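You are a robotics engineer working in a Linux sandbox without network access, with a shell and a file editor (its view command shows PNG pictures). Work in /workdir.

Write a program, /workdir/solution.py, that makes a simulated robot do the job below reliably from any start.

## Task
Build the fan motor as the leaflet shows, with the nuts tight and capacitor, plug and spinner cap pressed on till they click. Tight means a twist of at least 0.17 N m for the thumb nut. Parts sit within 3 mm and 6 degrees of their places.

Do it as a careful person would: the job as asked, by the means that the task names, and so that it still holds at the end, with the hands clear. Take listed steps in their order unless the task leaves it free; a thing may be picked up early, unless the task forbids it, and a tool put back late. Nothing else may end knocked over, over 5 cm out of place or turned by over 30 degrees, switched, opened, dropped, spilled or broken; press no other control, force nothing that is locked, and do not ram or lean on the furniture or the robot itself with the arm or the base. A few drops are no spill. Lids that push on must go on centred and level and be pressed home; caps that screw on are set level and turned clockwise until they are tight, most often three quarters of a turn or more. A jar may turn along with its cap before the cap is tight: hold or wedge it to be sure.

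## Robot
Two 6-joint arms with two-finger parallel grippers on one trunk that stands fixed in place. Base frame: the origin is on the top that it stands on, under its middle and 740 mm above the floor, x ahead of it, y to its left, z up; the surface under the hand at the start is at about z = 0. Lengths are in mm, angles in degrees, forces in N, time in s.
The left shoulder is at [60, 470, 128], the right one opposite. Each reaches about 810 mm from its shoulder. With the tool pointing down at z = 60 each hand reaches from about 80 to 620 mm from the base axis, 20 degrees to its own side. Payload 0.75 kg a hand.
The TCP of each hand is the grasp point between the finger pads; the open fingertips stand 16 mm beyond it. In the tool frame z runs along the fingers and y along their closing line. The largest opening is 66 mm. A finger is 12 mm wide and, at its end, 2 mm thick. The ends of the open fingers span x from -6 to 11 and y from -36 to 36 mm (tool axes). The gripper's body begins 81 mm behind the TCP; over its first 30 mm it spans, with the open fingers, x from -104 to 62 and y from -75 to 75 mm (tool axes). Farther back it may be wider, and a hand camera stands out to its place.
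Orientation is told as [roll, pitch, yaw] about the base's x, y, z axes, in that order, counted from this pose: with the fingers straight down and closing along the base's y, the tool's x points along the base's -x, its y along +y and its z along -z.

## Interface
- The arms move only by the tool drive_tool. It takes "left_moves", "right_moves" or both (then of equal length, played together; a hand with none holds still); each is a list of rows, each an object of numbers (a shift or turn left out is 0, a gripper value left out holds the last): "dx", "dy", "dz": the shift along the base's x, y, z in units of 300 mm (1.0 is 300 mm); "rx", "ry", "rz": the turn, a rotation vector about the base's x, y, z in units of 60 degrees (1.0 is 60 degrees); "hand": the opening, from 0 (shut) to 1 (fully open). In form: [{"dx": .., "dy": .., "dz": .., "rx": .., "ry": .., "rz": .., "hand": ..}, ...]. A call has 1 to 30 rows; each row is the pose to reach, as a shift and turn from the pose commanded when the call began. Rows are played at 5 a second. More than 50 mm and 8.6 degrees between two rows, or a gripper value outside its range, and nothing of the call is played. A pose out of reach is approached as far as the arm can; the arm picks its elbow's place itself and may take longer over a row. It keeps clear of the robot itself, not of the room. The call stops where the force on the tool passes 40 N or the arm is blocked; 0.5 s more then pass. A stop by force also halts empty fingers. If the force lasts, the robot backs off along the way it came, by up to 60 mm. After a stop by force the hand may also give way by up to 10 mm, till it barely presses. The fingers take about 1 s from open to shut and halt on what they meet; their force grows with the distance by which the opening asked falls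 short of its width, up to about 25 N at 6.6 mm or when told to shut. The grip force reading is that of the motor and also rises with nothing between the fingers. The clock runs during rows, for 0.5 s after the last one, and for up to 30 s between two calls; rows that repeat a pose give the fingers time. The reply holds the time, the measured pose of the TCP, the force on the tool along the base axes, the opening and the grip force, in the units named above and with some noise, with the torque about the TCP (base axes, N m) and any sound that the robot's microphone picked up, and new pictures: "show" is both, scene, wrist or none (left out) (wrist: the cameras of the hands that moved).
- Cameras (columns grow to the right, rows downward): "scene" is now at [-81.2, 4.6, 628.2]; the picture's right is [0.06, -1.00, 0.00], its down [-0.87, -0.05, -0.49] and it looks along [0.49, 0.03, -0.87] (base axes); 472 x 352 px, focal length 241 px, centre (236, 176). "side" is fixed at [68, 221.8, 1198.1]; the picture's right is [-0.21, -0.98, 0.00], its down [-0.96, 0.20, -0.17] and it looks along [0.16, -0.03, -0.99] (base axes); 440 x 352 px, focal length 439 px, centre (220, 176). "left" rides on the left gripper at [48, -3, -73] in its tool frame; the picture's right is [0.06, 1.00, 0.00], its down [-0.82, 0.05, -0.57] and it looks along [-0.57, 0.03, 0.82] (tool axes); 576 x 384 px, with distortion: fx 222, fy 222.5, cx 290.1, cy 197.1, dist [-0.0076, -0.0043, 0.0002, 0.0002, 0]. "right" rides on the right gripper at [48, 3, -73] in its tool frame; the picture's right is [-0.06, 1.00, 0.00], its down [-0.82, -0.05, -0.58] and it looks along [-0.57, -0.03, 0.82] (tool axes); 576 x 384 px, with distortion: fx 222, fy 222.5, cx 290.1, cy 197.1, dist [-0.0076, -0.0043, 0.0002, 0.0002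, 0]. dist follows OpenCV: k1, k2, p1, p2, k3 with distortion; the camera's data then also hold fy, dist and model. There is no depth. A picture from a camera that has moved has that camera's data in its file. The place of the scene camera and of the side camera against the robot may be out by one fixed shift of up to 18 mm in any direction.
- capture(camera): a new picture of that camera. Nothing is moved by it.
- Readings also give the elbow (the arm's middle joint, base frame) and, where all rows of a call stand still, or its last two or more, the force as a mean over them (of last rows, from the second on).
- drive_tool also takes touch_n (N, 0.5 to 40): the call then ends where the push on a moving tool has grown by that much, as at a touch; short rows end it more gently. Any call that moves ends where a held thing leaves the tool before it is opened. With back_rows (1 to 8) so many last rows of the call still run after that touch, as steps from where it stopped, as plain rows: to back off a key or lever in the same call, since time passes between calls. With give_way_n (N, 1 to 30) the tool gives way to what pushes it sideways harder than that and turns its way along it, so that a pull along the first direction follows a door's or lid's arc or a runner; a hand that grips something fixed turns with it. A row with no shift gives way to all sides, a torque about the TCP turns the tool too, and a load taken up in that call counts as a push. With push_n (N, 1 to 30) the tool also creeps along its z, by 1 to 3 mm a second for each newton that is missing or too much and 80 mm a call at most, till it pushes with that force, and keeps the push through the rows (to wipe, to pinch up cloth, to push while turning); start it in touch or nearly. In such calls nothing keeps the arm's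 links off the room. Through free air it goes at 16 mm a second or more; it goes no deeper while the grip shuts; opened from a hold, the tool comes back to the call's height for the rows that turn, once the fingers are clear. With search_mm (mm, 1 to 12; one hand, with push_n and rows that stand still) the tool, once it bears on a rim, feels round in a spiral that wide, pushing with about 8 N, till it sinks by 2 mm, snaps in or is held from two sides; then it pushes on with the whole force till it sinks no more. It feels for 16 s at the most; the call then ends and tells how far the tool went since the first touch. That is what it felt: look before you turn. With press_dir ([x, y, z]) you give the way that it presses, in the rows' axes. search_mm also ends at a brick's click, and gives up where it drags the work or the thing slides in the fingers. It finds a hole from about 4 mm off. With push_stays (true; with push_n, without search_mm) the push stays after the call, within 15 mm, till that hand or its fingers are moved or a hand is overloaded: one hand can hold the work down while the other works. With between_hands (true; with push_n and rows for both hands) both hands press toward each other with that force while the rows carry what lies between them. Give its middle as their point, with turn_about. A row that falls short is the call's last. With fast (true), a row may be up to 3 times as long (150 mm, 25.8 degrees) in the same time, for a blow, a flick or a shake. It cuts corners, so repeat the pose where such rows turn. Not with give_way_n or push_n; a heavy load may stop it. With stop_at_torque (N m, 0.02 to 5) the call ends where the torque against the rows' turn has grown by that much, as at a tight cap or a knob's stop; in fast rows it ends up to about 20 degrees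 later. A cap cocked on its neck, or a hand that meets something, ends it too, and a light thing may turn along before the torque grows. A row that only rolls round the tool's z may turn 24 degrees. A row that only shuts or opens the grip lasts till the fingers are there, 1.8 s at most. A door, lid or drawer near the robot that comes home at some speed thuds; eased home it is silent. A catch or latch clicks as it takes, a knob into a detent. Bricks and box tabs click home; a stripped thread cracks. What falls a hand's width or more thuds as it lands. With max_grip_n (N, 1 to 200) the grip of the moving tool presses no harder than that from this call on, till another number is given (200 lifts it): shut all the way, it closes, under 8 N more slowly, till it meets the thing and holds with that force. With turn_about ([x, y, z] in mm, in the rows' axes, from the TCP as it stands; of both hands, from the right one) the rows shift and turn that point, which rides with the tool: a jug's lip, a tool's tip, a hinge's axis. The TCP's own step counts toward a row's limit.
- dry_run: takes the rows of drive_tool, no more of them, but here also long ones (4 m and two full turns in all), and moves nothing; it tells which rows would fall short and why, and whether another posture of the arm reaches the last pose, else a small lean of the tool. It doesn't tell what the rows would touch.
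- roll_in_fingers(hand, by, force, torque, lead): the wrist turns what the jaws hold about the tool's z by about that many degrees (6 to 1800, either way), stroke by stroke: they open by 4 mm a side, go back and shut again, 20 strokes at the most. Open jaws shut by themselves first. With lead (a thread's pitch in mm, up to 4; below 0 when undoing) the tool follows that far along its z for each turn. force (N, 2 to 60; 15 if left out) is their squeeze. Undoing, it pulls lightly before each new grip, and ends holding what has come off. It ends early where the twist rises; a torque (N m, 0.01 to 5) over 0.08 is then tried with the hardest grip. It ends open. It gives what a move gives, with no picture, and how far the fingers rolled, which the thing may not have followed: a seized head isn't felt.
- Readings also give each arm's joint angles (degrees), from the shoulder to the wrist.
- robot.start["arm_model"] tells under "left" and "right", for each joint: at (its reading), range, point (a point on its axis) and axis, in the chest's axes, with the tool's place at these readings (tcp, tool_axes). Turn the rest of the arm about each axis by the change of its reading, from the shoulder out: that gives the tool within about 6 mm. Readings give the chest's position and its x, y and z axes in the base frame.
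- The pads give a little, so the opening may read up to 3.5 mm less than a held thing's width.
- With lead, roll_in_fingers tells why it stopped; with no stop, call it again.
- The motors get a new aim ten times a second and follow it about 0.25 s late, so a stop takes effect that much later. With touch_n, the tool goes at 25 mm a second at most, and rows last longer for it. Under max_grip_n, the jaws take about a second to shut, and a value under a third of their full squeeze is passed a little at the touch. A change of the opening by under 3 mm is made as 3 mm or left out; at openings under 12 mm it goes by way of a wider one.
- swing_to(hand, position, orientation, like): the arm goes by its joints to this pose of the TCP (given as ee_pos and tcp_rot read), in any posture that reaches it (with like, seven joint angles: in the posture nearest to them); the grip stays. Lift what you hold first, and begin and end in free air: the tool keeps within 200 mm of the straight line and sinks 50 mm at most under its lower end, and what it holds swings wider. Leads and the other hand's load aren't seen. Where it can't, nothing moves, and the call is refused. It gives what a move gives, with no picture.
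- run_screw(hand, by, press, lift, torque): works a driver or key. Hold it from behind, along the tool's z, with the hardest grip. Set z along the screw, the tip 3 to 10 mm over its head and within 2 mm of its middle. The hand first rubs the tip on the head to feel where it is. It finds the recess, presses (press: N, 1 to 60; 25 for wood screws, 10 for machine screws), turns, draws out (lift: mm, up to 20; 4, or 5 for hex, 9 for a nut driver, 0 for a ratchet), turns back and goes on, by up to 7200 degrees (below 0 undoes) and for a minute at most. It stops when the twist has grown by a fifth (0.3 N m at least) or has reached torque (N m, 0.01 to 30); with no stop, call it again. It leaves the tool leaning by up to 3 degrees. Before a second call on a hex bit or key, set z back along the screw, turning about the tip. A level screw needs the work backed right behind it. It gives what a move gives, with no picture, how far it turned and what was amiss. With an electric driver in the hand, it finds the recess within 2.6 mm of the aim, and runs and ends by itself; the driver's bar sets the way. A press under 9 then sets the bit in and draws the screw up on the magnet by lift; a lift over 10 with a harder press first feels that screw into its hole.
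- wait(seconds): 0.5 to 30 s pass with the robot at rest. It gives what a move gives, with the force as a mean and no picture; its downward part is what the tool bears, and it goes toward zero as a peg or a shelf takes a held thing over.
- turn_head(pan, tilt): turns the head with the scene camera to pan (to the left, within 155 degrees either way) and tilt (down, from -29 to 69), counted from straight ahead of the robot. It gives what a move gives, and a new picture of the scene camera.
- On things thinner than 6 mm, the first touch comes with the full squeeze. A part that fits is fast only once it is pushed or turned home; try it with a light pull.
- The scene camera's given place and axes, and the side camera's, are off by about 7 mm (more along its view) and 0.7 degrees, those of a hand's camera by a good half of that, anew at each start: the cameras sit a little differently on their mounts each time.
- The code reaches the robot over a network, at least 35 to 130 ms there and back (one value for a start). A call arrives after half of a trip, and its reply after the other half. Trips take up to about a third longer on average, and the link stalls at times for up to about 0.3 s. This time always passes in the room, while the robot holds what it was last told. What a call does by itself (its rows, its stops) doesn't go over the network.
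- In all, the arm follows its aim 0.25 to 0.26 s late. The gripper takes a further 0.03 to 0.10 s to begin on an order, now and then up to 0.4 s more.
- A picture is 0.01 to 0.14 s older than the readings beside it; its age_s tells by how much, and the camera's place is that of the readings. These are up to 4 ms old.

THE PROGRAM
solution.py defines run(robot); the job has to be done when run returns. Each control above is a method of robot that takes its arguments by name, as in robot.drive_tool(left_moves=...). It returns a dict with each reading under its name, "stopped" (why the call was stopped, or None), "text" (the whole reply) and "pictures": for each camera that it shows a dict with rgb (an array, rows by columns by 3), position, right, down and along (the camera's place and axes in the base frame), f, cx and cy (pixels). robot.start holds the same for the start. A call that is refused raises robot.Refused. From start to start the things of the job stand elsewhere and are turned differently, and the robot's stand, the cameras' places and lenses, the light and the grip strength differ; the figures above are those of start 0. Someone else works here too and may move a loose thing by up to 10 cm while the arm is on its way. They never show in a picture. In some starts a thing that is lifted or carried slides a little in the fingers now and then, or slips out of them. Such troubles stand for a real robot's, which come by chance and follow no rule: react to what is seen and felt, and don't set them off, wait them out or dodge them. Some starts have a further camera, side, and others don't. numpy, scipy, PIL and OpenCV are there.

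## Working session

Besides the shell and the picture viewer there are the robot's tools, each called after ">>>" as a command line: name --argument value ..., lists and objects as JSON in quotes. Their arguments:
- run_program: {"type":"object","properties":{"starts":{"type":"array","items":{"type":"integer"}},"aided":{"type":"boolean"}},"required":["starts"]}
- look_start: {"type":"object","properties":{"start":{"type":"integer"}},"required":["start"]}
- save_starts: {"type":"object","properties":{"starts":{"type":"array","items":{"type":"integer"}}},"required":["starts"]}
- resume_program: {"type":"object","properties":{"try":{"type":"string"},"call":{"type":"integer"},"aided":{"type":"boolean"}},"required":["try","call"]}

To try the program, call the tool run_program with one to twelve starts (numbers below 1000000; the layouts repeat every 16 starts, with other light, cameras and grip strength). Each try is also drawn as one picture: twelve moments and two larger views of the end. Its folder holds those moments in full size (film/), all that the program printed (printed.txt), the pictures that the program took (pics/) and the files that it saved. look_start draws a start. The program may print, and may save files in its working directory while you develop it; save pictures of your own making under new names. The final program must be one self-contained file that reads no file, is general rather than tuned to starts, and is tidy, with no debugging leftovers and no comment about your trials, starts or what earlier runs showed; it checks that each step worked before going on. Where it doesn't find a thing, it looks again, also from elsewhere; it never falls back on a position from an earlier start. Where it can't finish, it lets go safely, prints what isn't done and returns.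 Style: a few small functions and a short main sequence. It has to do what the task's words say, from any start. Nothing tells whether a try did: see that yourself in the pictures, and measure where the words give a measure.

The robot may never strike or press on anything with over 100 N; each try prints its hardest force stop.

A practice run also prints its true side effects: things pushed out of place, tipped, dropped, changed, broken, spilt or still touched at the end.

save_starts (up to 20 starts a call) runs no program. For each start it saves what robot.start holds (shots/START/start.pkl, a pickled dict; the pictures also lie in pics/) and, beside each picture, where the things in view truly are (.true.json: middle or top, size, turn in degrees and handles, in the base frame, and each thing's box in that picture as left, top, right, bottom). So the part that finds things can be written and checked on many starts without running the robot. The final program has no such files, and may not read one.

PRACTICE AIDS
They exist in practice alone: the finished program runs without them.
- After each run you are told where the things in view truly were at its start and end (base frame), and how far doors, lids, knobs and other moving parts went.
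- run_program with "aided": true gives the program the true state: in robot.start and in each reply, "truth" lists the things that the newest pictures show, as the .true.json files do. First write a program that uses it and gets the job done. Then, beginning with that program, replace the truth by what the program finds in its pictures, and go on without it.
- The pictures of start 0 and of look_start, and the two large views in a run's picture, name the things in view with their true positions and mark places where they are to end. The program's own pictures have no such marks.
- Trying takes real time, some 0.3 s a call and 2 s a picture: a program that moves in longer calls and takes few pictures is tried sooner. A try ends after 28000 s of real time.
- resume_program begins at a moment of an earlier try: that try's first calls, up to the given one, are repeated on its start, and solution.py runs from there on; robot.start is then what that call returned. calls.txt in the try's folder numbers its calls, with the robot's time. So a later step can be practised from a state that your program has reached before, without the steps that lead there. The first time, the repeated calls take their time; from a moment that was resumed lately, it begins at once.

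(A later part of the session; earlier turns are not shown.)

>>> run_program --starts '[32,33,34,36,37,38,39,40,41,42,43,44]' --aided true

```text
start 32: the program crashed; ended at 3024 s after 967 calls; force stops 0; side effects: fan impeller is still touched; picture: runs/015_start32/film.png
truly, at the start (base frame, mm): motor bearing middle [335.0, -163.0, 17.0], turned -141.0 degrees; stator yoke middle [187.0, 283.0, 13.0], turned 146.0 degrees; red wound pole middle [444.0, 149.0, 26.0], turned -32.0 degrees; yellow wound pole middle [318.0, -324.0, 26.0], turned -176.0 degrees; red wound pole middle [172.0, -84.0, 26.0], turned -23.0 degrees; yellow wound pole middle [159.0, 16.0, 26.0], turned 40.0 degrees; rotor middle [487.0, -215.0, 71.0], turned 118.0 degrees; brass spacer middle [252.0, 72.0, 17.0], turned 73.0 degrees; motor bearing middle [415.0, 72.0, 5.0], turned 11.0 degrees; front end shield middle [401.0, 283.0, 19.0], turned 63.0 degrees; drive collar middle [480.0, -298.0, 5.0], turned -21.0 degrees; fan impeller middle [407.0, 558.0, 13.0], turned 11.0 degrees; thumb nut middle [171.0, 77.0, 8.0], turned 36.0 degrees; thumb nut middle [249.0, 137.0, 18.0], turned 157.0 degrees; thumb nut middle [138.0, 135.0, 8.0], turned -25.0 degrees; thumb nut middle [203.0, 134.0, 8.0], turned 96.0 degrees
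truly, at the end (base frame, mm): motor bearing middle [318.0, 130.0, 89.0], turned -60.0 degrees; stator yoke middle [317.0, 130.0, 53.0], turned -180.0 degrees; yellow wound pole middle [285.0, 130.0, 54.0], turned 180.0 degrees; red wound pole middle [317.0, 163.0, 54.0], turned 90.0 degrees; yellow wound pole middle [350.0, 130.0, 54.0], turned 0.0 degrees; rotor middle [318.0, 130.0, 95.0], turned -143.0 degrees; front end shield middle [318.0, 130.0, 85.0], turned -90.0 degrees; drive collar middle [318.0, 130.0, 122.0], turned -31.0 degrees; fan impeller middle [315.0, 103.0, 191.0], turned -119.0 degrees; thumb nut middle [360.0, 172.0, 104.0], turned 66.0 degrees; thumb nut middle [360.0, 88.0, 104.0], turned -146.0 degrees; thumb nut middle [276.0, 172.0, 104.0], turned 27.0 degrees; thumb nut middle [276.0, 88.0, 104.0], turned 17.0 degrees; fan capacitor middle [318.0, 45.0, 39.0], turned -90.0 degrees; link plug middle [318.0, 215.0, 38.0], turned 90.0 degrees; spinner cap middle [367.0, -243.0, 24.0], turned -124.0 degrees
Traceback (most recent call last):
  File "solution.py", line 2056, in run
    log('STEP', n, step.kind.name, 'cpu %.0f' % (_time.process_time() - t)); checkpoint(bench, f's{n}')
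                                                                             ~~~~~~~~~~^^^^^^^^^^^^^^^^
  File "solution.py", line 2018, in checkpoint
    open(f'cp_{_R.n}_{tag}.z', 'wb').write(zlib.compress(_pickle.dumps(dict(state_of(bench), t=_R.t, **more))))
                                                         ~~~~~~~~~~~~~^^^^^^^^^^^^^^^^^^^^^^^^^^^^^^^^^^^^^^^
_pickle.PicklingError: Can't pickle <class '<run_path>.Part'>: import of module '<run_path>' failed

start 33: the program ran to its end; ended at 1414 s after 481 calls; force stops 3, the hardest at 48 N; side effects: none; picture: runs/015_start33/film.png
truly, at the start (base frame, mm): motor bearing middle [453.0, 52.0, 5.0], turned -93.0 degrees; stator yoke middle [159.0, 297.0, 13.0], turned -92.0 degrees; red wound pole middle [313.0, -189.0, 38.0], turned -152.0 degrees; yellow wound pole middle [450.0, -309.0, 26.0], turned 37.0 degrees; red wound pole middle [240.0, -20.0, 38.0], turned 100.0 degrees; yellow wound pole middle [162.0, -23.0, 26.0], turned 40.0 degrees; rotor middle [280.0, -322.0, 71.0], turned 124.0 degrees; brass spacer middle [381.0, -109.0, 19.0], turned 175.0 degrees; motor bearing middle [407.0, 155.0, 10.0], turned -31.0 degrees; front end shield middle [401.0, 288.0, 19.0], turned 72.0 degrees; drive collar middle [332.0, 17.0, 5.0], turned -173.0 degrees; fan impeller middle [341.0, 508.0, 13.0], turned -12.0 degrees; thumb nut middle [463.0, -95.0, 8.0], turned 78.0 degrees; thumb nut middle [160.0, 125.0, 8.0], turned 56.0 degrees; thumb nut middle [186.0, -175.0, 8.0], turned -20.0 degrees; thumb nut middle [163.0, -247.0, 8.0], turned -37.0 degrees
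truly, at the end (base frame, mm): motor bearing middle [318.0, 130.0, 29.0], turned -145.0 degrees; stator yoke middle [318.0, 129.0, 53.0], turned -90.0 degrees; red wound pole middle [318.0, 97.0, 55.0], turned -90.0 degrees; yellow wound pole middle [285.0, 130.0, 55.0], turned 180.0 degrees; red wound pole middle [319.0, 162.0, 55.0], turned 93.0 degrees; yellow wound pole middle [351.0, 130.0, 54.0], turned 0.0 degrees; rotor middle [334.0, 104.0, 106.0], turned -129.0 degrees; brass spacer middle [381.0, -109.0, 19.0], turned 175.0 degrees; motor bearing middle [407.0, 155.0, 10.0], turned -31.0 degrees; front end shield middle [401.0, 288.0, 19.0], turned 72.0 degrees; drive collar middle [332.0, 17.0, 5.0], turned -173.0 degrees; fan impeller middle [341.0, 508.0, 13.0], turned -12.0 degrees; thumb nut middle [463.0, -95.0, 8.0], turned 78.0 degrees; thumb nut middle [160.0, 125.0, 8.0], turned 56.0 degrees; thumb nut middle [186.0, -175.0, 8.0], turned -20.0 degrees; thumb nut middle [163.0, -247.0, 8.0], turned -37.0 degrees
step 6 bad [6] cpu 126

start 34: the program crashed; ended at 1796 s after 662 calls; force stops 1, the hardest at 54 N; side effects: fan nut is still touched; picture: runs/015_start34/film.png
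truly, at the start (base frame, mm): motor bearing middle [115.0, -12.0, 5.0], turned -37.0 degrees; stator yoke middle [80.0, 277.0, 13.0], turned -37.0 degrees; red wound pole middle [138.0, 231.0, 14.0], turned 2.0 degrees; yellow wound pole middle [254.0, -242.0, 38.0], turned -19.0 degrees; red wound pole middle [286.0, -79.0, 38.0], turned 82.0 degrees; yellow wound pole middle [358.0, -270.0, 38.0], turned -81.0 degrees; rotor middle [114.0, -253.0, 71.0], turned 136.0 degrees; brass spacer middle [385.0, 67.0, 7.0], turned -124.0 degrees; motor bearing middle [335.0, 85.0, 15.0], turned 21.0 degrees; front end shield middle [287.0, 312.0, 19.0], turned 123.0 degrees; drive collar middle [58.0, 86.0, 5.0], turned 6.0 degrees; fan impeller middle [247.0, 515.0, 13.0], turned -110.0 degrees; thumb nut middle [307.0, -228.0, 20.0], turned 79.0 degrees; thumb nut middle [339.0, -361.0, 8.0], turned 168.0 degrees; thumb nut middle [84.0, -133.0, 8.0], turned 20.0 degrees; thumb nut middle [221.0, -343.0, 10.0], turned 45.0 degrees
truly, at the end (base frame, mm): motor bearing middle [268.0, 80.0, 29.0], turned -90.0 degrees; stator yoke middle [267.0, 80.0, 53.0], turned 90.0 degrees; red wound pole middle [267.0, 47.0, 54.0], turned -90.0 degrees; yellow wound pole middle [300.0, 79.0, 54.0], turned 0.0 degrees; red wound pole middle [268.0, 112.0, 54.0], turned 90.0 degrees; yellow wound pole middle [235.0, 80.0, 54.0], turned 180.0 degrees; rotor middle [268.0, 80.0, 95.0], turned 135.0 degrees; motor bearing middle [268.0, 80.0, 89.0], turned 31.0 degrees; front end shield middle [268.0, 80.0, 85.0], turned 91.0 degrees; drive collar middle [58.0, 86.0, 5.0], turned 6.0 degrees; fan impeller middle [247.0, 515.0, 13.0], turned -110.0 degrees; thumb nut middle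 [307.0, -228.0, 20.0], turned 79.0 degrees; thumb nut middle [306.0, 127.0, 125.0], turned -127.0 degrees; thumb nut middle [310.0, 122.0, 104.0], turned -107.0 degrees; thumb nut middle [221.0, -343.0, 10.0], turned 45.0 degrees; fan capacitor middle [142.0, -199.0, 15.0], turned -178.0 degrees
Traceback (most recent call last):
  File "solution.py", line 2056, in run
    log('STEP', n, step.kind.name, 'cpu %.0f' % (_time.process_time() - t)); checkpoint(bench, f's{n}')
                                                                             ~~~~~~~~~~^^^^^^^^^^^^^^^^
  File "solution.py", line 2018, in checkpoint
    open(f'cp_{_R.n}_{tag}.z', 'wb').write(zlib.compress(_pickle.dumps(dict(state_of(bench), t=_R.t, **more))))
                                                         ~~~~~~~~~~~~~^^^^^^^^^^^^^^^^^^^^^^^^^^^^^^^^^^^^^^^
_pickle.PicklingError: Can't pickle <class '<run_path>.Part'>: import of module '<run_path>' failed

start 36: the program ran to its end; ended at 2618 s after 792 calls; force stops 0; side effects: none; picture: runs/015_start36/film.png
truly, at the start (base frame, mm): motor bearing middle [532.0, -167.0, 5.0], turned 129.0 degrees; stator yoke middle [163.0, 317.0, 13.0], turned -167.0 degrees; red wound pole middle [178.0, 141.0, 26.0], turned -4.0 degrees; yellow wound pole middle [162.0, -34.0, 26.0], turned 94.0 degrees; red wound pole middle [476.0, -192.0, 26.0], turned 172.0 degrees; yellow wound pole middle [302.0, -155.0, 38.0], turned 4.0 degrees; rotor middle [328.0, -276.0, 71.0], turned 48.0 degrees; brass spacer middle [302.0, -57.0, 19.0], turned 149.0 degrees; motor bearing middle [235.0, 204.0, 11.0], turned 101.0 degrees; front end shield middle [338.0, 385.0, 19.0], turned -112.0 degrees; drive collar middle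 [107.0, 157.0, 5.0], turned -46.0 degrees; fan impeller middle [349.0, 593.0, 13.0], turned -109.0 degrees; thumb nut middle [408.0, 274.0, 8.0], turned -13.0 degrees; thumb nut middle [179.0, -201.0, 11.0], turned -86.0 degrees; thumb nut middle [450.0, -20.0, 8.0], turned 58.0 degrees; thumb nut middle [427.0, -120.0, 20.0], turned -131.0 degrees
truly, at the end (base frame, mm): motor bearing middle [319.0, 180.0, 89.0], turned -149.0 degrees; stator yoke middle [317.0, 180.0, 53.0], turned -90.0 degrees; red wound pole middle [317.0, 213.0, 54.0], turned 90.0 degrees; yellow wound pole middle [350.0, 180.0, 54.0], turned 1.0 degrees; red wound pole middle [318.0, 148.0, 54.0], turned -91.0 degrees; yellow wound pole middle [285.0, 180.0, 54.0], turned 180.0 degrees; rotor middle [318.0, 180.0, 95.0], turned 136.0 degrees; brass spacer middle [318.0, 180.0, 77.0], turned -132.0 degrees; motor bearing middle [319.0, 180.0, 29.0], turned -88.0 degrees; front end shield middle [318.0, 180.0, 85.0], turned -89.0 degrees; drive collar middle [318.0, 180.0, 122.0], turned -26.0 degrees; fan impeller middle [313.0, 169.0, 140.0], turned -117.0 degrees; thumb nut middle [360.0, 222.0, 104.0], turned -36.0 degrees; thumb nut middle [360.0, 138.0, 104.0], turned 77.0 degrees; thumb nut middle [276.0, 222.0, 104.0], turned -154.0 degrees; fan capacitor middle [318.0, 95.0, 39.0], turned -90.0 degrees
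step 18 bad [] cpu 154

start 37: the program ran to its end; ended at 693 s after 249 calls; force stops 0; side effects: none; picture: runs/015_start37/film.png
truly, at the start (base frame, mm): motor bearing middle [389.0, 261.0, 15.0], turned 169.0 degrees; stator yoke middle [122.0, 252.0, 13.0], turned -79.0 degrees; red wound pole middle [179.0, 148.0, 26.0], turned 102.0 degrees; yellow wound pole middle [457.0, -164.0, 26.0], turned 45.0 degrees; red wound pole middle [378.0, -203.0, 26.0], turned 93.0 degrees; yellow wound pole middle [308.0, -194.0, 26.0], turned -80.0 degrees; rotor middle [424.0, 39.0, 83.0], turned 104.0 degrees; brass spacer middle [429.0, 119.0, 7.0], turned 102.0 degrees; motor bearing middle [319.0, 81.0, 17.0], turned 66.0 degrees; front end shield middle [334.0, 429.0, 19.0], turned -87.0 degrees; drive collar middle [211.0, 110.0, 11.0], turned -176.0 degrees; fan impeller middle [332.0, 623.0, 13.0], turned -93.0 degrees; thumb nut middle [143.0, 24.0, 8.0], turned 54.0 degrees; thumb nut middle [286.0, -94.0, 20.0], turned -45.0 degrees; thumb nut middle [138.0, -64.0, 8.0], turned -2.0 degrees; thumb nut middle [447.0, -105.0, 8.0], turned -11.0 degrees
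truly, at the end (base frame, mm): motor bearing middle [389.0, 261.0, 15.0], turned 169.0 degrees; stator yoke middle [317.0, 230.0, 53.0], turned -90.0 degrees; red wound pole middle [317.0, 262.0, 54.0], turned 90.0 degrees; yellow wound pole middle [285.0, 230.0, 54.0], turned -180.0 degrees; red wound pole middle [317.0, 197.0, 54.0], turned -90.0 degrees; yellow wound pole middle [350.0, 230.0, 54.0], turned 0.0 degrees; rotor middle [424.0, 39.0, 83.0], turned 104.0 degrees; brass spacer middle [429.0, 119.0, 7.0], turned 102.0 degrees; motor bearing middle [318.0, 230.0, 29.0], turned 161.0 degrees; front end shield middle [334.0, 429.0, 19.0], turned -87.0 degrees; drive collar middle [211.0, 110.0, 11.0], turned -176.0 degrees; fan impeller middle [332.0, 623.0, 13.0], turned -93.0 degrees; thumb nut middle [143.0, 24.0, 8.0], turned 54.0 degrees; thumb nut middle [286.0, -94.0, 20.0], turned -45.0 degrees; thumb nut middle [138.0, -64.0, 8.0], turned -2.0 degrees; thumb nut middle [447.0, -105.0, 8.0], turned -11.0 degrees
step 6 bad [6] cpu 79

start 38: the program crashed; ended at 2043 s after 881 calls; force stops 0; side effects: fan nut is still touched; picture: runs/015_start38/film.png
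truly, at the start (base frame, mm): motor bearing middle [226.0, 159.0, 5.0], turned 136.0 degrees; stator yoke middle [236.0, 325.0, 13.0], turned -143.0 degrees; red wound pole middle [501.0, -124.0, 26.0], turned -40.0 degrees; yellow wound pole middle [390.0, 31.0, 26.0], turned 53.0 degrees; red wound pole middle [357.0, -204.0, 38.0], turned -100.0 degrees; yellow wound pole middle [258.0, -93.0, 38.0], turned 3.0 degrees; rotor middle [426.0, -319.0, 71.0], turned -75.0 degrees; brass spacer middle [456.0, -150.0, 7.0], turned -79.0 degrees; motor bearing middle [411.0, 212.0, 5.0], turned 179.0 degrees; front end shield middle [386.0, 341.0, 19.0], turned -80.0 degrees; drive collar middle [81.0, -157.0, 5.0], turned 119.0 degrees; fan impeller middle [357.0, 550.0, 13.0], turned -16.0 degrees; thumb nut middle [377.0, -97.0, 20.0], turned 114.0 degrees; thumb nut middle [161.0, -37.0, 8.0], turned 101.0 degrees; thumb nut middle [281.0, -282.0, 20.0], turned 119.0 degrees; thumb nut middle [424.0, 99.0, 8.0], turned 45.0 degrees
truly, at the end (base frame, mm): motor bearing middle [318.0, 130.0, 89.0], turned 120.0 degrees; stator yoke middle [318.0, 129.0, 53.0], turned 180.0 degrees; red wound pole middle [318.0, 97.0, 54.0], turned -90.0 degrees; yellow wound pole middle [351.0, 129.0, 54.0], turned 0.0 degrees; red wound pole middle [318.0, 162.0, 54.0], turned 90.0 degrees; yellow wound pole middle [285.0, 130.0, 54.0], turned 180.0 degrees; rotor middle [318.0, 130.0, 95.0], turned -10.0 degrees; motor bearing middle [318.0, 130.0, 29.0], turned -72.0 degrees; front end shield middle [318.0, 129.0, 85.0], turned -90.0 degrees; drive collar middle [81.0, -157.0, 5.0], turned 119.0 degrees; fan impeller middle [357.0, 550.0, 13.0], turned -16.0 degrees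; thumb nut middle [377.0, -97.0, 20.0], turned 114.0 degrees; thumb nut middle [360.0, 172.0, 106.0], turned 123.0 degrees; thumb nut middle [281.0, -282.0, 20.0], turned 119.0 degrees; thumb nut middle [358.0, 175.0, 127.0], turned 66.0 degrees; fan capacitor middle [223.0, -188.0, 20.0], turned -179.0 degrees
Traceback (most recent call last):
  File "solution.py", line 2056, in run
    log('STEP', n, step.kind.name, 'cpu %.0f' % (_time.process_time() - t)); checkpoint(bench, f's{n}')
                                                                             ~~~~~~~~~~^^^^^^^^^^^^^^^^
  File "solution.py", line 2018, in checkpoint
    open(f'cp_{_R.n}_{tag}.z', 'wb').write(zlib.compress(_pickle.dumps(dict(state_of(bench), t=_R.t, **more))))
                                                         ~~~~~~~~~~~~~^^^^^^^^^^^^^^^^^^^^^^^^^^^^^^^^^^^^^^^
_pickle.PicklingError: Can't pickle <class '<run_path>.Part'>: import of module '<run_path>' failed

start 39: the program crashed; ended at 3036 s after 974 calls; force stops 0; side effects: fan plug is still touched; picture: runs/015_start39/film.png
truly, at the start (base frame, mm): motor bearing middle [186.0, 153.0, 5.0], turned -165.0 degrees; stator yoke middle [189.0, 313.0, 13.0], turned 5.0 degrees; red wound pole middle [176.0, -234.0, 26.0], turned 148.0 degrees; yellow wound pole middle [241.0, -126.0, 38.0], turned -90.0 degrees; red wound pole middle [264.0, 33.0, 26.0], turned 80.0 degrees; yellow wound pole middle [317.0, -219.0, 38.0], turned -127.0 degrees; rotor middle [110.0, -28.0, 21.0], turned -85.0 degrees; brass spacer middle [142.0, -134.0, 7.0], turned -139.0 degrees; motor bearing middle [232.0, -196.0, 17.0], turned 42.0 degrees; front end shield middle [351.0, 312.0, 19.0], turned 36.0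 degrees; drive collar middle [228.0, 172.0, 11.0], turned -92.0 degrees; fan impeller middle [351.0, 557.0, 13.0], turned 132.0 degrees; thumb nut middle [166.0, 94.0, 8.0], turned -40.0 degrees; thumb nut middle [359.0, -136.0, 20.0], turned 61.0 degrees; thumb nut middle [432.0, -326.0, 8.0], turned 171.0 degrees; thumb nut middle [450.0, -25.0, 8.0], turned -56.0 degrees
truly, at the end (base frame, mm): motor bearing middle [318.0, 130.0, 29.0], turned -130.0 degrees; stator yoke middle [318.0, 130.0, 53.0], turned 0.0 degrees; red wound pole middle [318.0, 97.0, 54.0], turned -90.0 degrees; yellow wound pole middle [350.0, 129.0, 54.0], turned 0.0 degrees; red wound pole middle [318.0, 162.0, 54.0], turned 90.0 degrees; yellow wound pole middle [285.0, 130.0, 54.0], turned 180.0 degrees; rotor middle [317.0, 130.0, 95.0], turned 145.0 degrees; brass spacer middle [317.0, 130.0, 77.0], turned -112.0 degrees; motor bearing middle [317.0, 130.0, 89.0], turned 30.0 degrees; front end shield middle [318.0, 130.0, 85.0], turned 0.0 degrees; drive collar middle [228.0, 172.0, 11.0], turned -92.0 degrees; fan impeller middle [351.0, 557.0, 13.0], turned 132.0 degrees; thumb nut middle [360.0, 172.0, 104.0], turned 3.0 degrees; thumb nut middle [276.0, 172.0, 104.0], turned 132.0 degrees; thumb nut middle [360.0, 88.0, 104.0], turned 94.0 degrees; thumb nut middle [276.0, 88.0, 104.0], turned 173.0 degrees
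Traceback (most recent call last):
  File "solution.py", line 2056, in run
    log('STEP', n, step.kind.name, 'cpu %.0f' % (_time.process_time() - t)); checkpoint(bench, f's{n}')
                                                                             ~~~~~~~~~~^^^^^^^^^^^^^^^^
  File "solution.py", line 2018, in checkpoint
    open(f'cp_{_R.n}_{tag}.z', 'wb').write(zlib.compress(_pickle.dumps(dict(state_of(bench), t=_R.t, **more))))
                                                         ~~~~~~~~~~~~~^^^^^^^^^^^^^^^^^^^^^^^^^^^^^^^^^^^^^^^
_pickle.PicklingError: Can't pickle <class '<run_path>.Part'>: import of module '<run_path>' failed

start 40: the program ran to its end; ended at 1513 s after 483 calls; force stops 0; side effects: none; picture: runs/015_start40/film.png
truly, at the start (base frame, mm): motor bearing middle [446.0, 87.0, 10.0], turned -175.0 degrees; stator yoke middle [246.0, 366.0, 13.0], turned -73.0 degrees; red wound pole middle [194.0, -51.0, 26.0], turned 128.0 degrees; yellow wound pole middle [187.0, -136.0, 26.0], turned 69.0 degrees; red wound pole middle [191.0, 23.0, 26.0], turned 133.0 degrees; yellow wound pole middle [539.0, -125.0, 14.0], turned -109.0 degrees; rotor middle [483.0, -155.0, 83.0], turned 174.0 degrees; brass spacer middle [512.0, 153.0, 7.0], turned -156.0 degrees; motor bearing middle [259.0, 156.0, 5.0], turned 22.0 degrees; front end shield middle [397.0, 374.0, 19.0], turned -116.0 degrees; drive collar middle [203.0, 169.0, 5.0], turned -25.0 degrees; fan impeller middle [309.0, 621.0, 13.0], turned -116.0 degrees; thumb nut middle [340.0, -62.0, 20.0], turned 50.0 degrees; thumb nut middle [330.0, -265.0, 8.0], turned 147.0 degrees; thumb nut middle [388.0, -247.0, 8.0], turned 1.0 degrees; thumb nut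 middle [416.0, 23.0, 20.0], turned -55.0 degrees
truly, at the end (base frame, mm): motor bearing middle [446.0, 87.0, 10.0], turned -175.0 degrees; stator yoke middle [367.0, 180.0, 53.0], turned -90.0 degrees; red wound pole middle [368.0, 148.0, 54.0], turned -90.0 degrees; yellow wound pole middle [400.0, 180.0, 54.0], turned 0.0 degrees; red wound pole middle [367.0, 213.0, 54.0], turned 90.0 degrees; yellow wound pole middle [335.0, 180.0, 54.0], turned -180.0 degrees; rotor middle [368.0, 180.0, 95.0], turned -39.0 degrees; brass spacer middle [512.0, 153.0, 7.0], turned -156.0 degrees; front end shield middle [397.0, 374.0, 19.0], turned -116.0 degrees; drive collar middle [203.0, 169.0, 5.0], turned -25.0 degrees; fan impeller middle [309.0, 621.0, 13.0], turned -116.0 degrees; thumb nut middle [340.0, -62.0, 20.0], turned 50.0 degrees; thumb nut middle [330.0, -265.0, 8.0], turned 147.0 degrees; thumb nut middle [388.0, -247.0, 8.0], turned 1.0 degrees; thumb nut middle [416.0, 23.0, 20.0], turned -55.0 degrees; fan capacitor middle [483.0, -242.0, 8.0], turned 90.0 degrees
step 6 bad [6] cpu 157

start 41: the program ran to its end; ended at 3334 s after 1033 calls; force stops 0; side effects: none; picture: runs/015_start41/film.png
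truly, at the start (base frame, mm): motor bearing middle [136.0, 124.0, 5.0], turned -156.0 degrees; stator yoke middle [231.0, 319.0, 13.0], turned -96.0 degrees; red wound pole middle [175.0, -20.0, 38.0], turned 104.0 degrees; yellow wound pole middle [148.0, 75.0, 26.0], turned -1.0 degrees; red wound pole middle [411.0, 169.0, 26.0], turned 40.0 degrees; yellow wound pole middle [107.0, -286.0, 14.0], turned -112.0 degrees; rotor middle [98.0, -164.0, 71.0], turned 27.0 degrees; brass spacer middle [256.0, 101.0, 17.0], turned 51.0 degrees; motor bearing middle [206.0, 105.0, 5.0], turned 8.0 degrees; front end shield middle [371.0, 311.0, 19.0], turned -78.0 degrees; drive collar middle [453.0, -239.0, 5.0], turned -58.0 degrees; fan impeller middle [265.0, 537.0, 13.0], turned -118.0 degrees; thumb nut middle [491.0, -138.0, 8.0], turned 125.0 degrees; thumb nut middle [291.0, -89.0, 20.0], turned 122.0 degrees; thumb nut middle [357.0, -336.0, 8.0], turned -167.0 degrees; thumb nut middle [343.0, -235.0, 20.0], turned 152.0 degrees
truly, at the end (base frame, mm): motor bearing middle [317.0, 130.0, 29.0], turned -150.0 degrees; stator yoke middle [318.0, 130.0, 53.0], turned -90.0 degrees; red wound pole middle [318.0, 162.0, 54.0], turned 90.0 degrees; yellow wound pole middle [351.0, 130.0, 54.0], turned 0.0 degrees; red wound pole middle [318.0, 97.0, 54.0], turned -90.0 degrees; yellow wound pole middle [103.0, 53.0, 14.0], turned -78.0 degrees; rotor middle [317.0, 130.0, 95.0], turned 14.0 degrees; brass spacer middle [317.0, 130.0, 77.0], turned 92.0 degrees; motor bearing middle [317.0, 130.0, 89.0], turned 31.0 degrees; front end shield middle [318.0, 130.0, 85.0], turned 1.0 degrees; drive collar middle [317.0, 130.0, 122.0], turned 4.0 degrees; fan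 impeller middle [311.0, 141.0, 141.0], turned 120.0 degrees; thumb nut middle [360.0, 88.0, 104.0], turned -174.0 degrees; thumb nut middle [360.0, 172.0, 104.0], turned -91.0 degrees; thumb nut middle [276.0, 172.0, 104.0], turned -19.0 degrees; fan capacitor middle [318.0, 45.0, 39.0], turned -90.0 degrees
step 18 bad [5, 14] cpu 242

start 42: the program ran to its end; ended at 3542 s after 1003 calls; force stops 0; side effects: none; picture: runs/015_start42/film.png
truly, at the start (base frame, mm): motor bearing middle [358.0, 267.0, 5.0], turned 146.0 degrees; stator yoke middle [149.0, 260.0, 13.0], turned -101.0 degrees; red wound pole middle [234.0, 38.0, 26.0], turned 25.0 degrees; yellow wound pole middle [449.0, -80.0, 26.0], turned -39.0 degrees; red wound pole middle [413.0, 61.0, 26.0], turned -106.0 degrees; yellow wound pole middle [459.0, -270.0, 26.0], turned 87.0 degrees; rotor middle [360.0, -300.0, 71.0], turned -77.0 degrees; brass spacer middle [287.0, -173.0, 19.0], turned -22.0 degrees; motor bearing middle [574.0, -226.0, 5.0], turned 80.0 degrees; front end shield middle [315.0, 374.0, 19.0], turned 176.0 degrees; drive collar middle [116.0, 77.0, 5.0], turned 173.0 degrees; fan impeller middle [288.0, 594.0, 13.0], turned 3.0 degrees; thumb nut middle [374.0, -210.0, 20.0], turned 83.0 degrees; thumb nut middle [172.0, -150.0, 11.0], turned -94.0 degrees; thumb nut middle [341.0, -145.0, 20.0], turned -68.0 degrees; thumb nut middle [201.0, 126.0, 8.0], turned -152.0 degrees
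truly, at the end (base frame, mm): motor bearing middle [318.0, 129.0, 29.0], turned 90.0 degrees; stator yoke middle [318.0, 130.0, 53.0], turned -90.0 degrees; red wound pole middle [318.0, 98.0, 54.0], turned -90.0 degrees; yellow wound pole middle [285.0, 130.0, 54.0], turned 180.0 degrees; red wound pole middle [318.0, 163.0, 54.0], turned 90.0 degrees; yellow wound pole middle [351.0, 130.0, 54.0], turned 0.0 degrees; rotor middle [318.0, 130.0, 95.0], turned 10.0 degrees; brass spacer middle [318.0, 130.0, 77.0], turned -3.0 degrees; motor bearing middle [318.0, 130.0, 89.0], turned -150.0 degrees; front end shield middle [319.0, 129.0, 85.0], turned -180.0 degrees; drive collar middle [318.0, 130.0, 122.0], turned -169.0 degrees; fan impeller middle [309.0, 121.0, 140.0], turned -135.0 degrees; thumb nut middle [276.0, 172.0, 104.0], turned 137.0 degrees; thumb nut middle [276.0, 88.0, 104.0], turned -82.0 degrees; thumb nut middle [360.0, 172.0, 104.0], turned -38.0 degrees; fan capacitor middle [318.0, 45.0, 39.0], turned -90.0 degrees
step 18 bad [18] cpu 222

start 43: the program ran to its end; ended at 4392 s after 1206 calls; force stops 0; side effects: none; picture: runs/015_start43/film.png
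truly, at the start (base frame, mm): motor bearing middle [338.0, -182.0, 17.0], turned 2.0 degrees; stator yoke middle [221.0, 330.0, 13.0], turned -123.0 degrees; red wound pole middle [463.0, -255.0, 26.0], turned -110.0 degrees; yellow wound pole middle [210.0, -78.0, 26.0], turned -172.0 degrees; red wound pole middle [229.0, -8.0, 26.0], turned 77.0 degrees; yellow wound pole middle [214.0, 75.0, 26.0], turned -89.0 degrees; rotor middle [131.0, -191.0, 21.0], turned 93.0 degrees; brass spacer middle [463.0, 100.0, 7.0], turned 108.0 degrees; motor bearing middle [376.0, -266.0, 5.0], turned 48.0 degrees; front end shield middle [443.0, 313.0, 19.0], turned 83.0 degrees; drive collar middle [179.0, 201.0, 5.0], turned 11.0 degrees; fan impeller middle [381.0, 532.0, 13.0], turned -11.0 degrees; thumb nut middle [342.0, -90.0, 20.0], turned -87.0 degrees; thumb nut middle [245.0, 216.0, 8.0], turned -64.0 degrees; thumb nut middle [195.0, -125.0, 8.0], turned 100.0 degrees; thumb nut middle [424.0, -140.0, 20.0], turned 105.0 degrees
truly, at the end (base frame, mm): motor bearing middle [369.0, 180.0, 29.0], turned 120.0 degrees; stator yoke middle [368.0, 180.0, 53.0], turned -180.0 degrees; red wound pole middle [368.0, 147.0, 54.0], turned -90.0 degrees; yellow wound pole middle [336.0, 180.0, 54.0], turned -180.0 degrees; red wound pole middle [368.0, 213.0, 54.0], turned 90.0 degrees; yellow wound pole middle [401.0, 180.0, 54.0], turned 0.0 degrees; rotor middle [369.0, 180.0, 95.0], turned -69.0 degrees; brass spacer middle [369.0, 180.0, 77.0], turned 73.0 degrees; motor bearing middle [369.0, 180.0, 89.0], turned 121.0 degrees; front end shield middle [368.0, 180.0, 85.0], turned 90.0 degrees; drive collar middle [369.0, 180.0, 122.0], turned 48.0 degrees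; fan impeller middle [413.0, 179.0, 107.0], turned 6.0 degrees; thumb nut middle [326.0, 138.0, 104.0], turned -84.0 degrees; thumb nut middle [410.0, 222.0, 104.0], turned -108.0 degrees; thumb nut middle [326.0, 222.0, 104.0], turned 109.0 degrees; thumb nut middle [410.0, 138.0, 108.0], turned 120.0 degrees
step 18 bad [17, 18, 'late'] cpu 354

start 44: the program ran to its end; ended at 4146 s after 943 calls; force stops 0; side effects: none; picture: runs/015_start44/film.png
truly, at the start (base frame, mm): motor bearing middle [441.0, 128.0, 5.0], turned -25.0 degrees; stator yoke middle [119.0, 278.0, 13.0], turned -16.0 degrees; red wound pole middle [215.0, 49.0, 26.0], turned 168.0 degrees; yellow wound pole middle [200.0, -123.0, 38.0], turned 39.0 degrees; red wound pole middle [134.0, -186.0, 14.0], turned -118.0 degrees; yellow wound pole middle [366.0, 33.0, 26.0], turned 18.0 degrees; rotor middle [457.0, -126.0, 71.0], turned 69.0 degrees; motor bearing middle [344.0, -138.0, 17.0], turned 91.0 degrees; front end shield middle [409.0, 302.0, 19.0], turned -70.0 degrees; drive collar middle [418.0, -76.0, 17.0], turned -88.0 degrees; fan impeller middle [411.0, 524.0, 13.0], turned 53.0 degrees; thumb nut middle [268.0, 275.0, 8.0], turned 99.0 degrees; thumb nut middle [135.0, 22.0, 8.0], turned -94.0 degrees; thumb nut middle [132.0, -158.0, 8.0], turned 77.0 degrees; thumb nut middle [339.0, -285.0, 20.0], turned 96.0 degrees; fan capacitor middle [472.0, 47.0, 8.0], turned 13.0 degrees
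truly, at the end (base frame, mm): stator yoke middle [317.0, 130.0, 53.0], turned 0.0 degrees; red wound pole middle [318.0, 163.0, 54.0], turned 90.0 degrees; yellow wound pole middle [285.0, 130.0, 54.0], turned 180.0 degrees; red wound pole middle [318.0, 97.0, 54.0], turned -90.0 degrees; yellow wound pole middle [350.0, 130.0, 54.0], turned 0.0 degrees; rotor middle [318.0, 129.0, 95.0], turned 147.0 degrees; motor bearing middle [318.0, 129.0, 89.0], turned 90.0 degrees; front end shield middle [318.0, 130.0, 85.0], turned -90.0 degrees; drive collar middle [418.0, -76.0, 17.0], turned -88.0 degrees; fan impeller middle [411.0, 524.0, 13.0], turned 53.0 degrees; thumb nut middle [276.0, 172.0, 104.0], turned 49.0 degrees; thumb nut middle [360.0, 172.0, 104.0], turned -165.0 degrees; thumb nut middle [360.0, 88.0, 104.0], turned -20.0 degrees; thumb nut middle [276.0, 88.0, 104.0], turned 36.0 degrees; fan capacitor middle [472.0, 47.0, 8.0], turned 13.0 degrees; link plug middle [207.0, 109.0, 6.0], turned 162.0 degrees
step 13 bad [7, 13, 'late'] cpu 259
```

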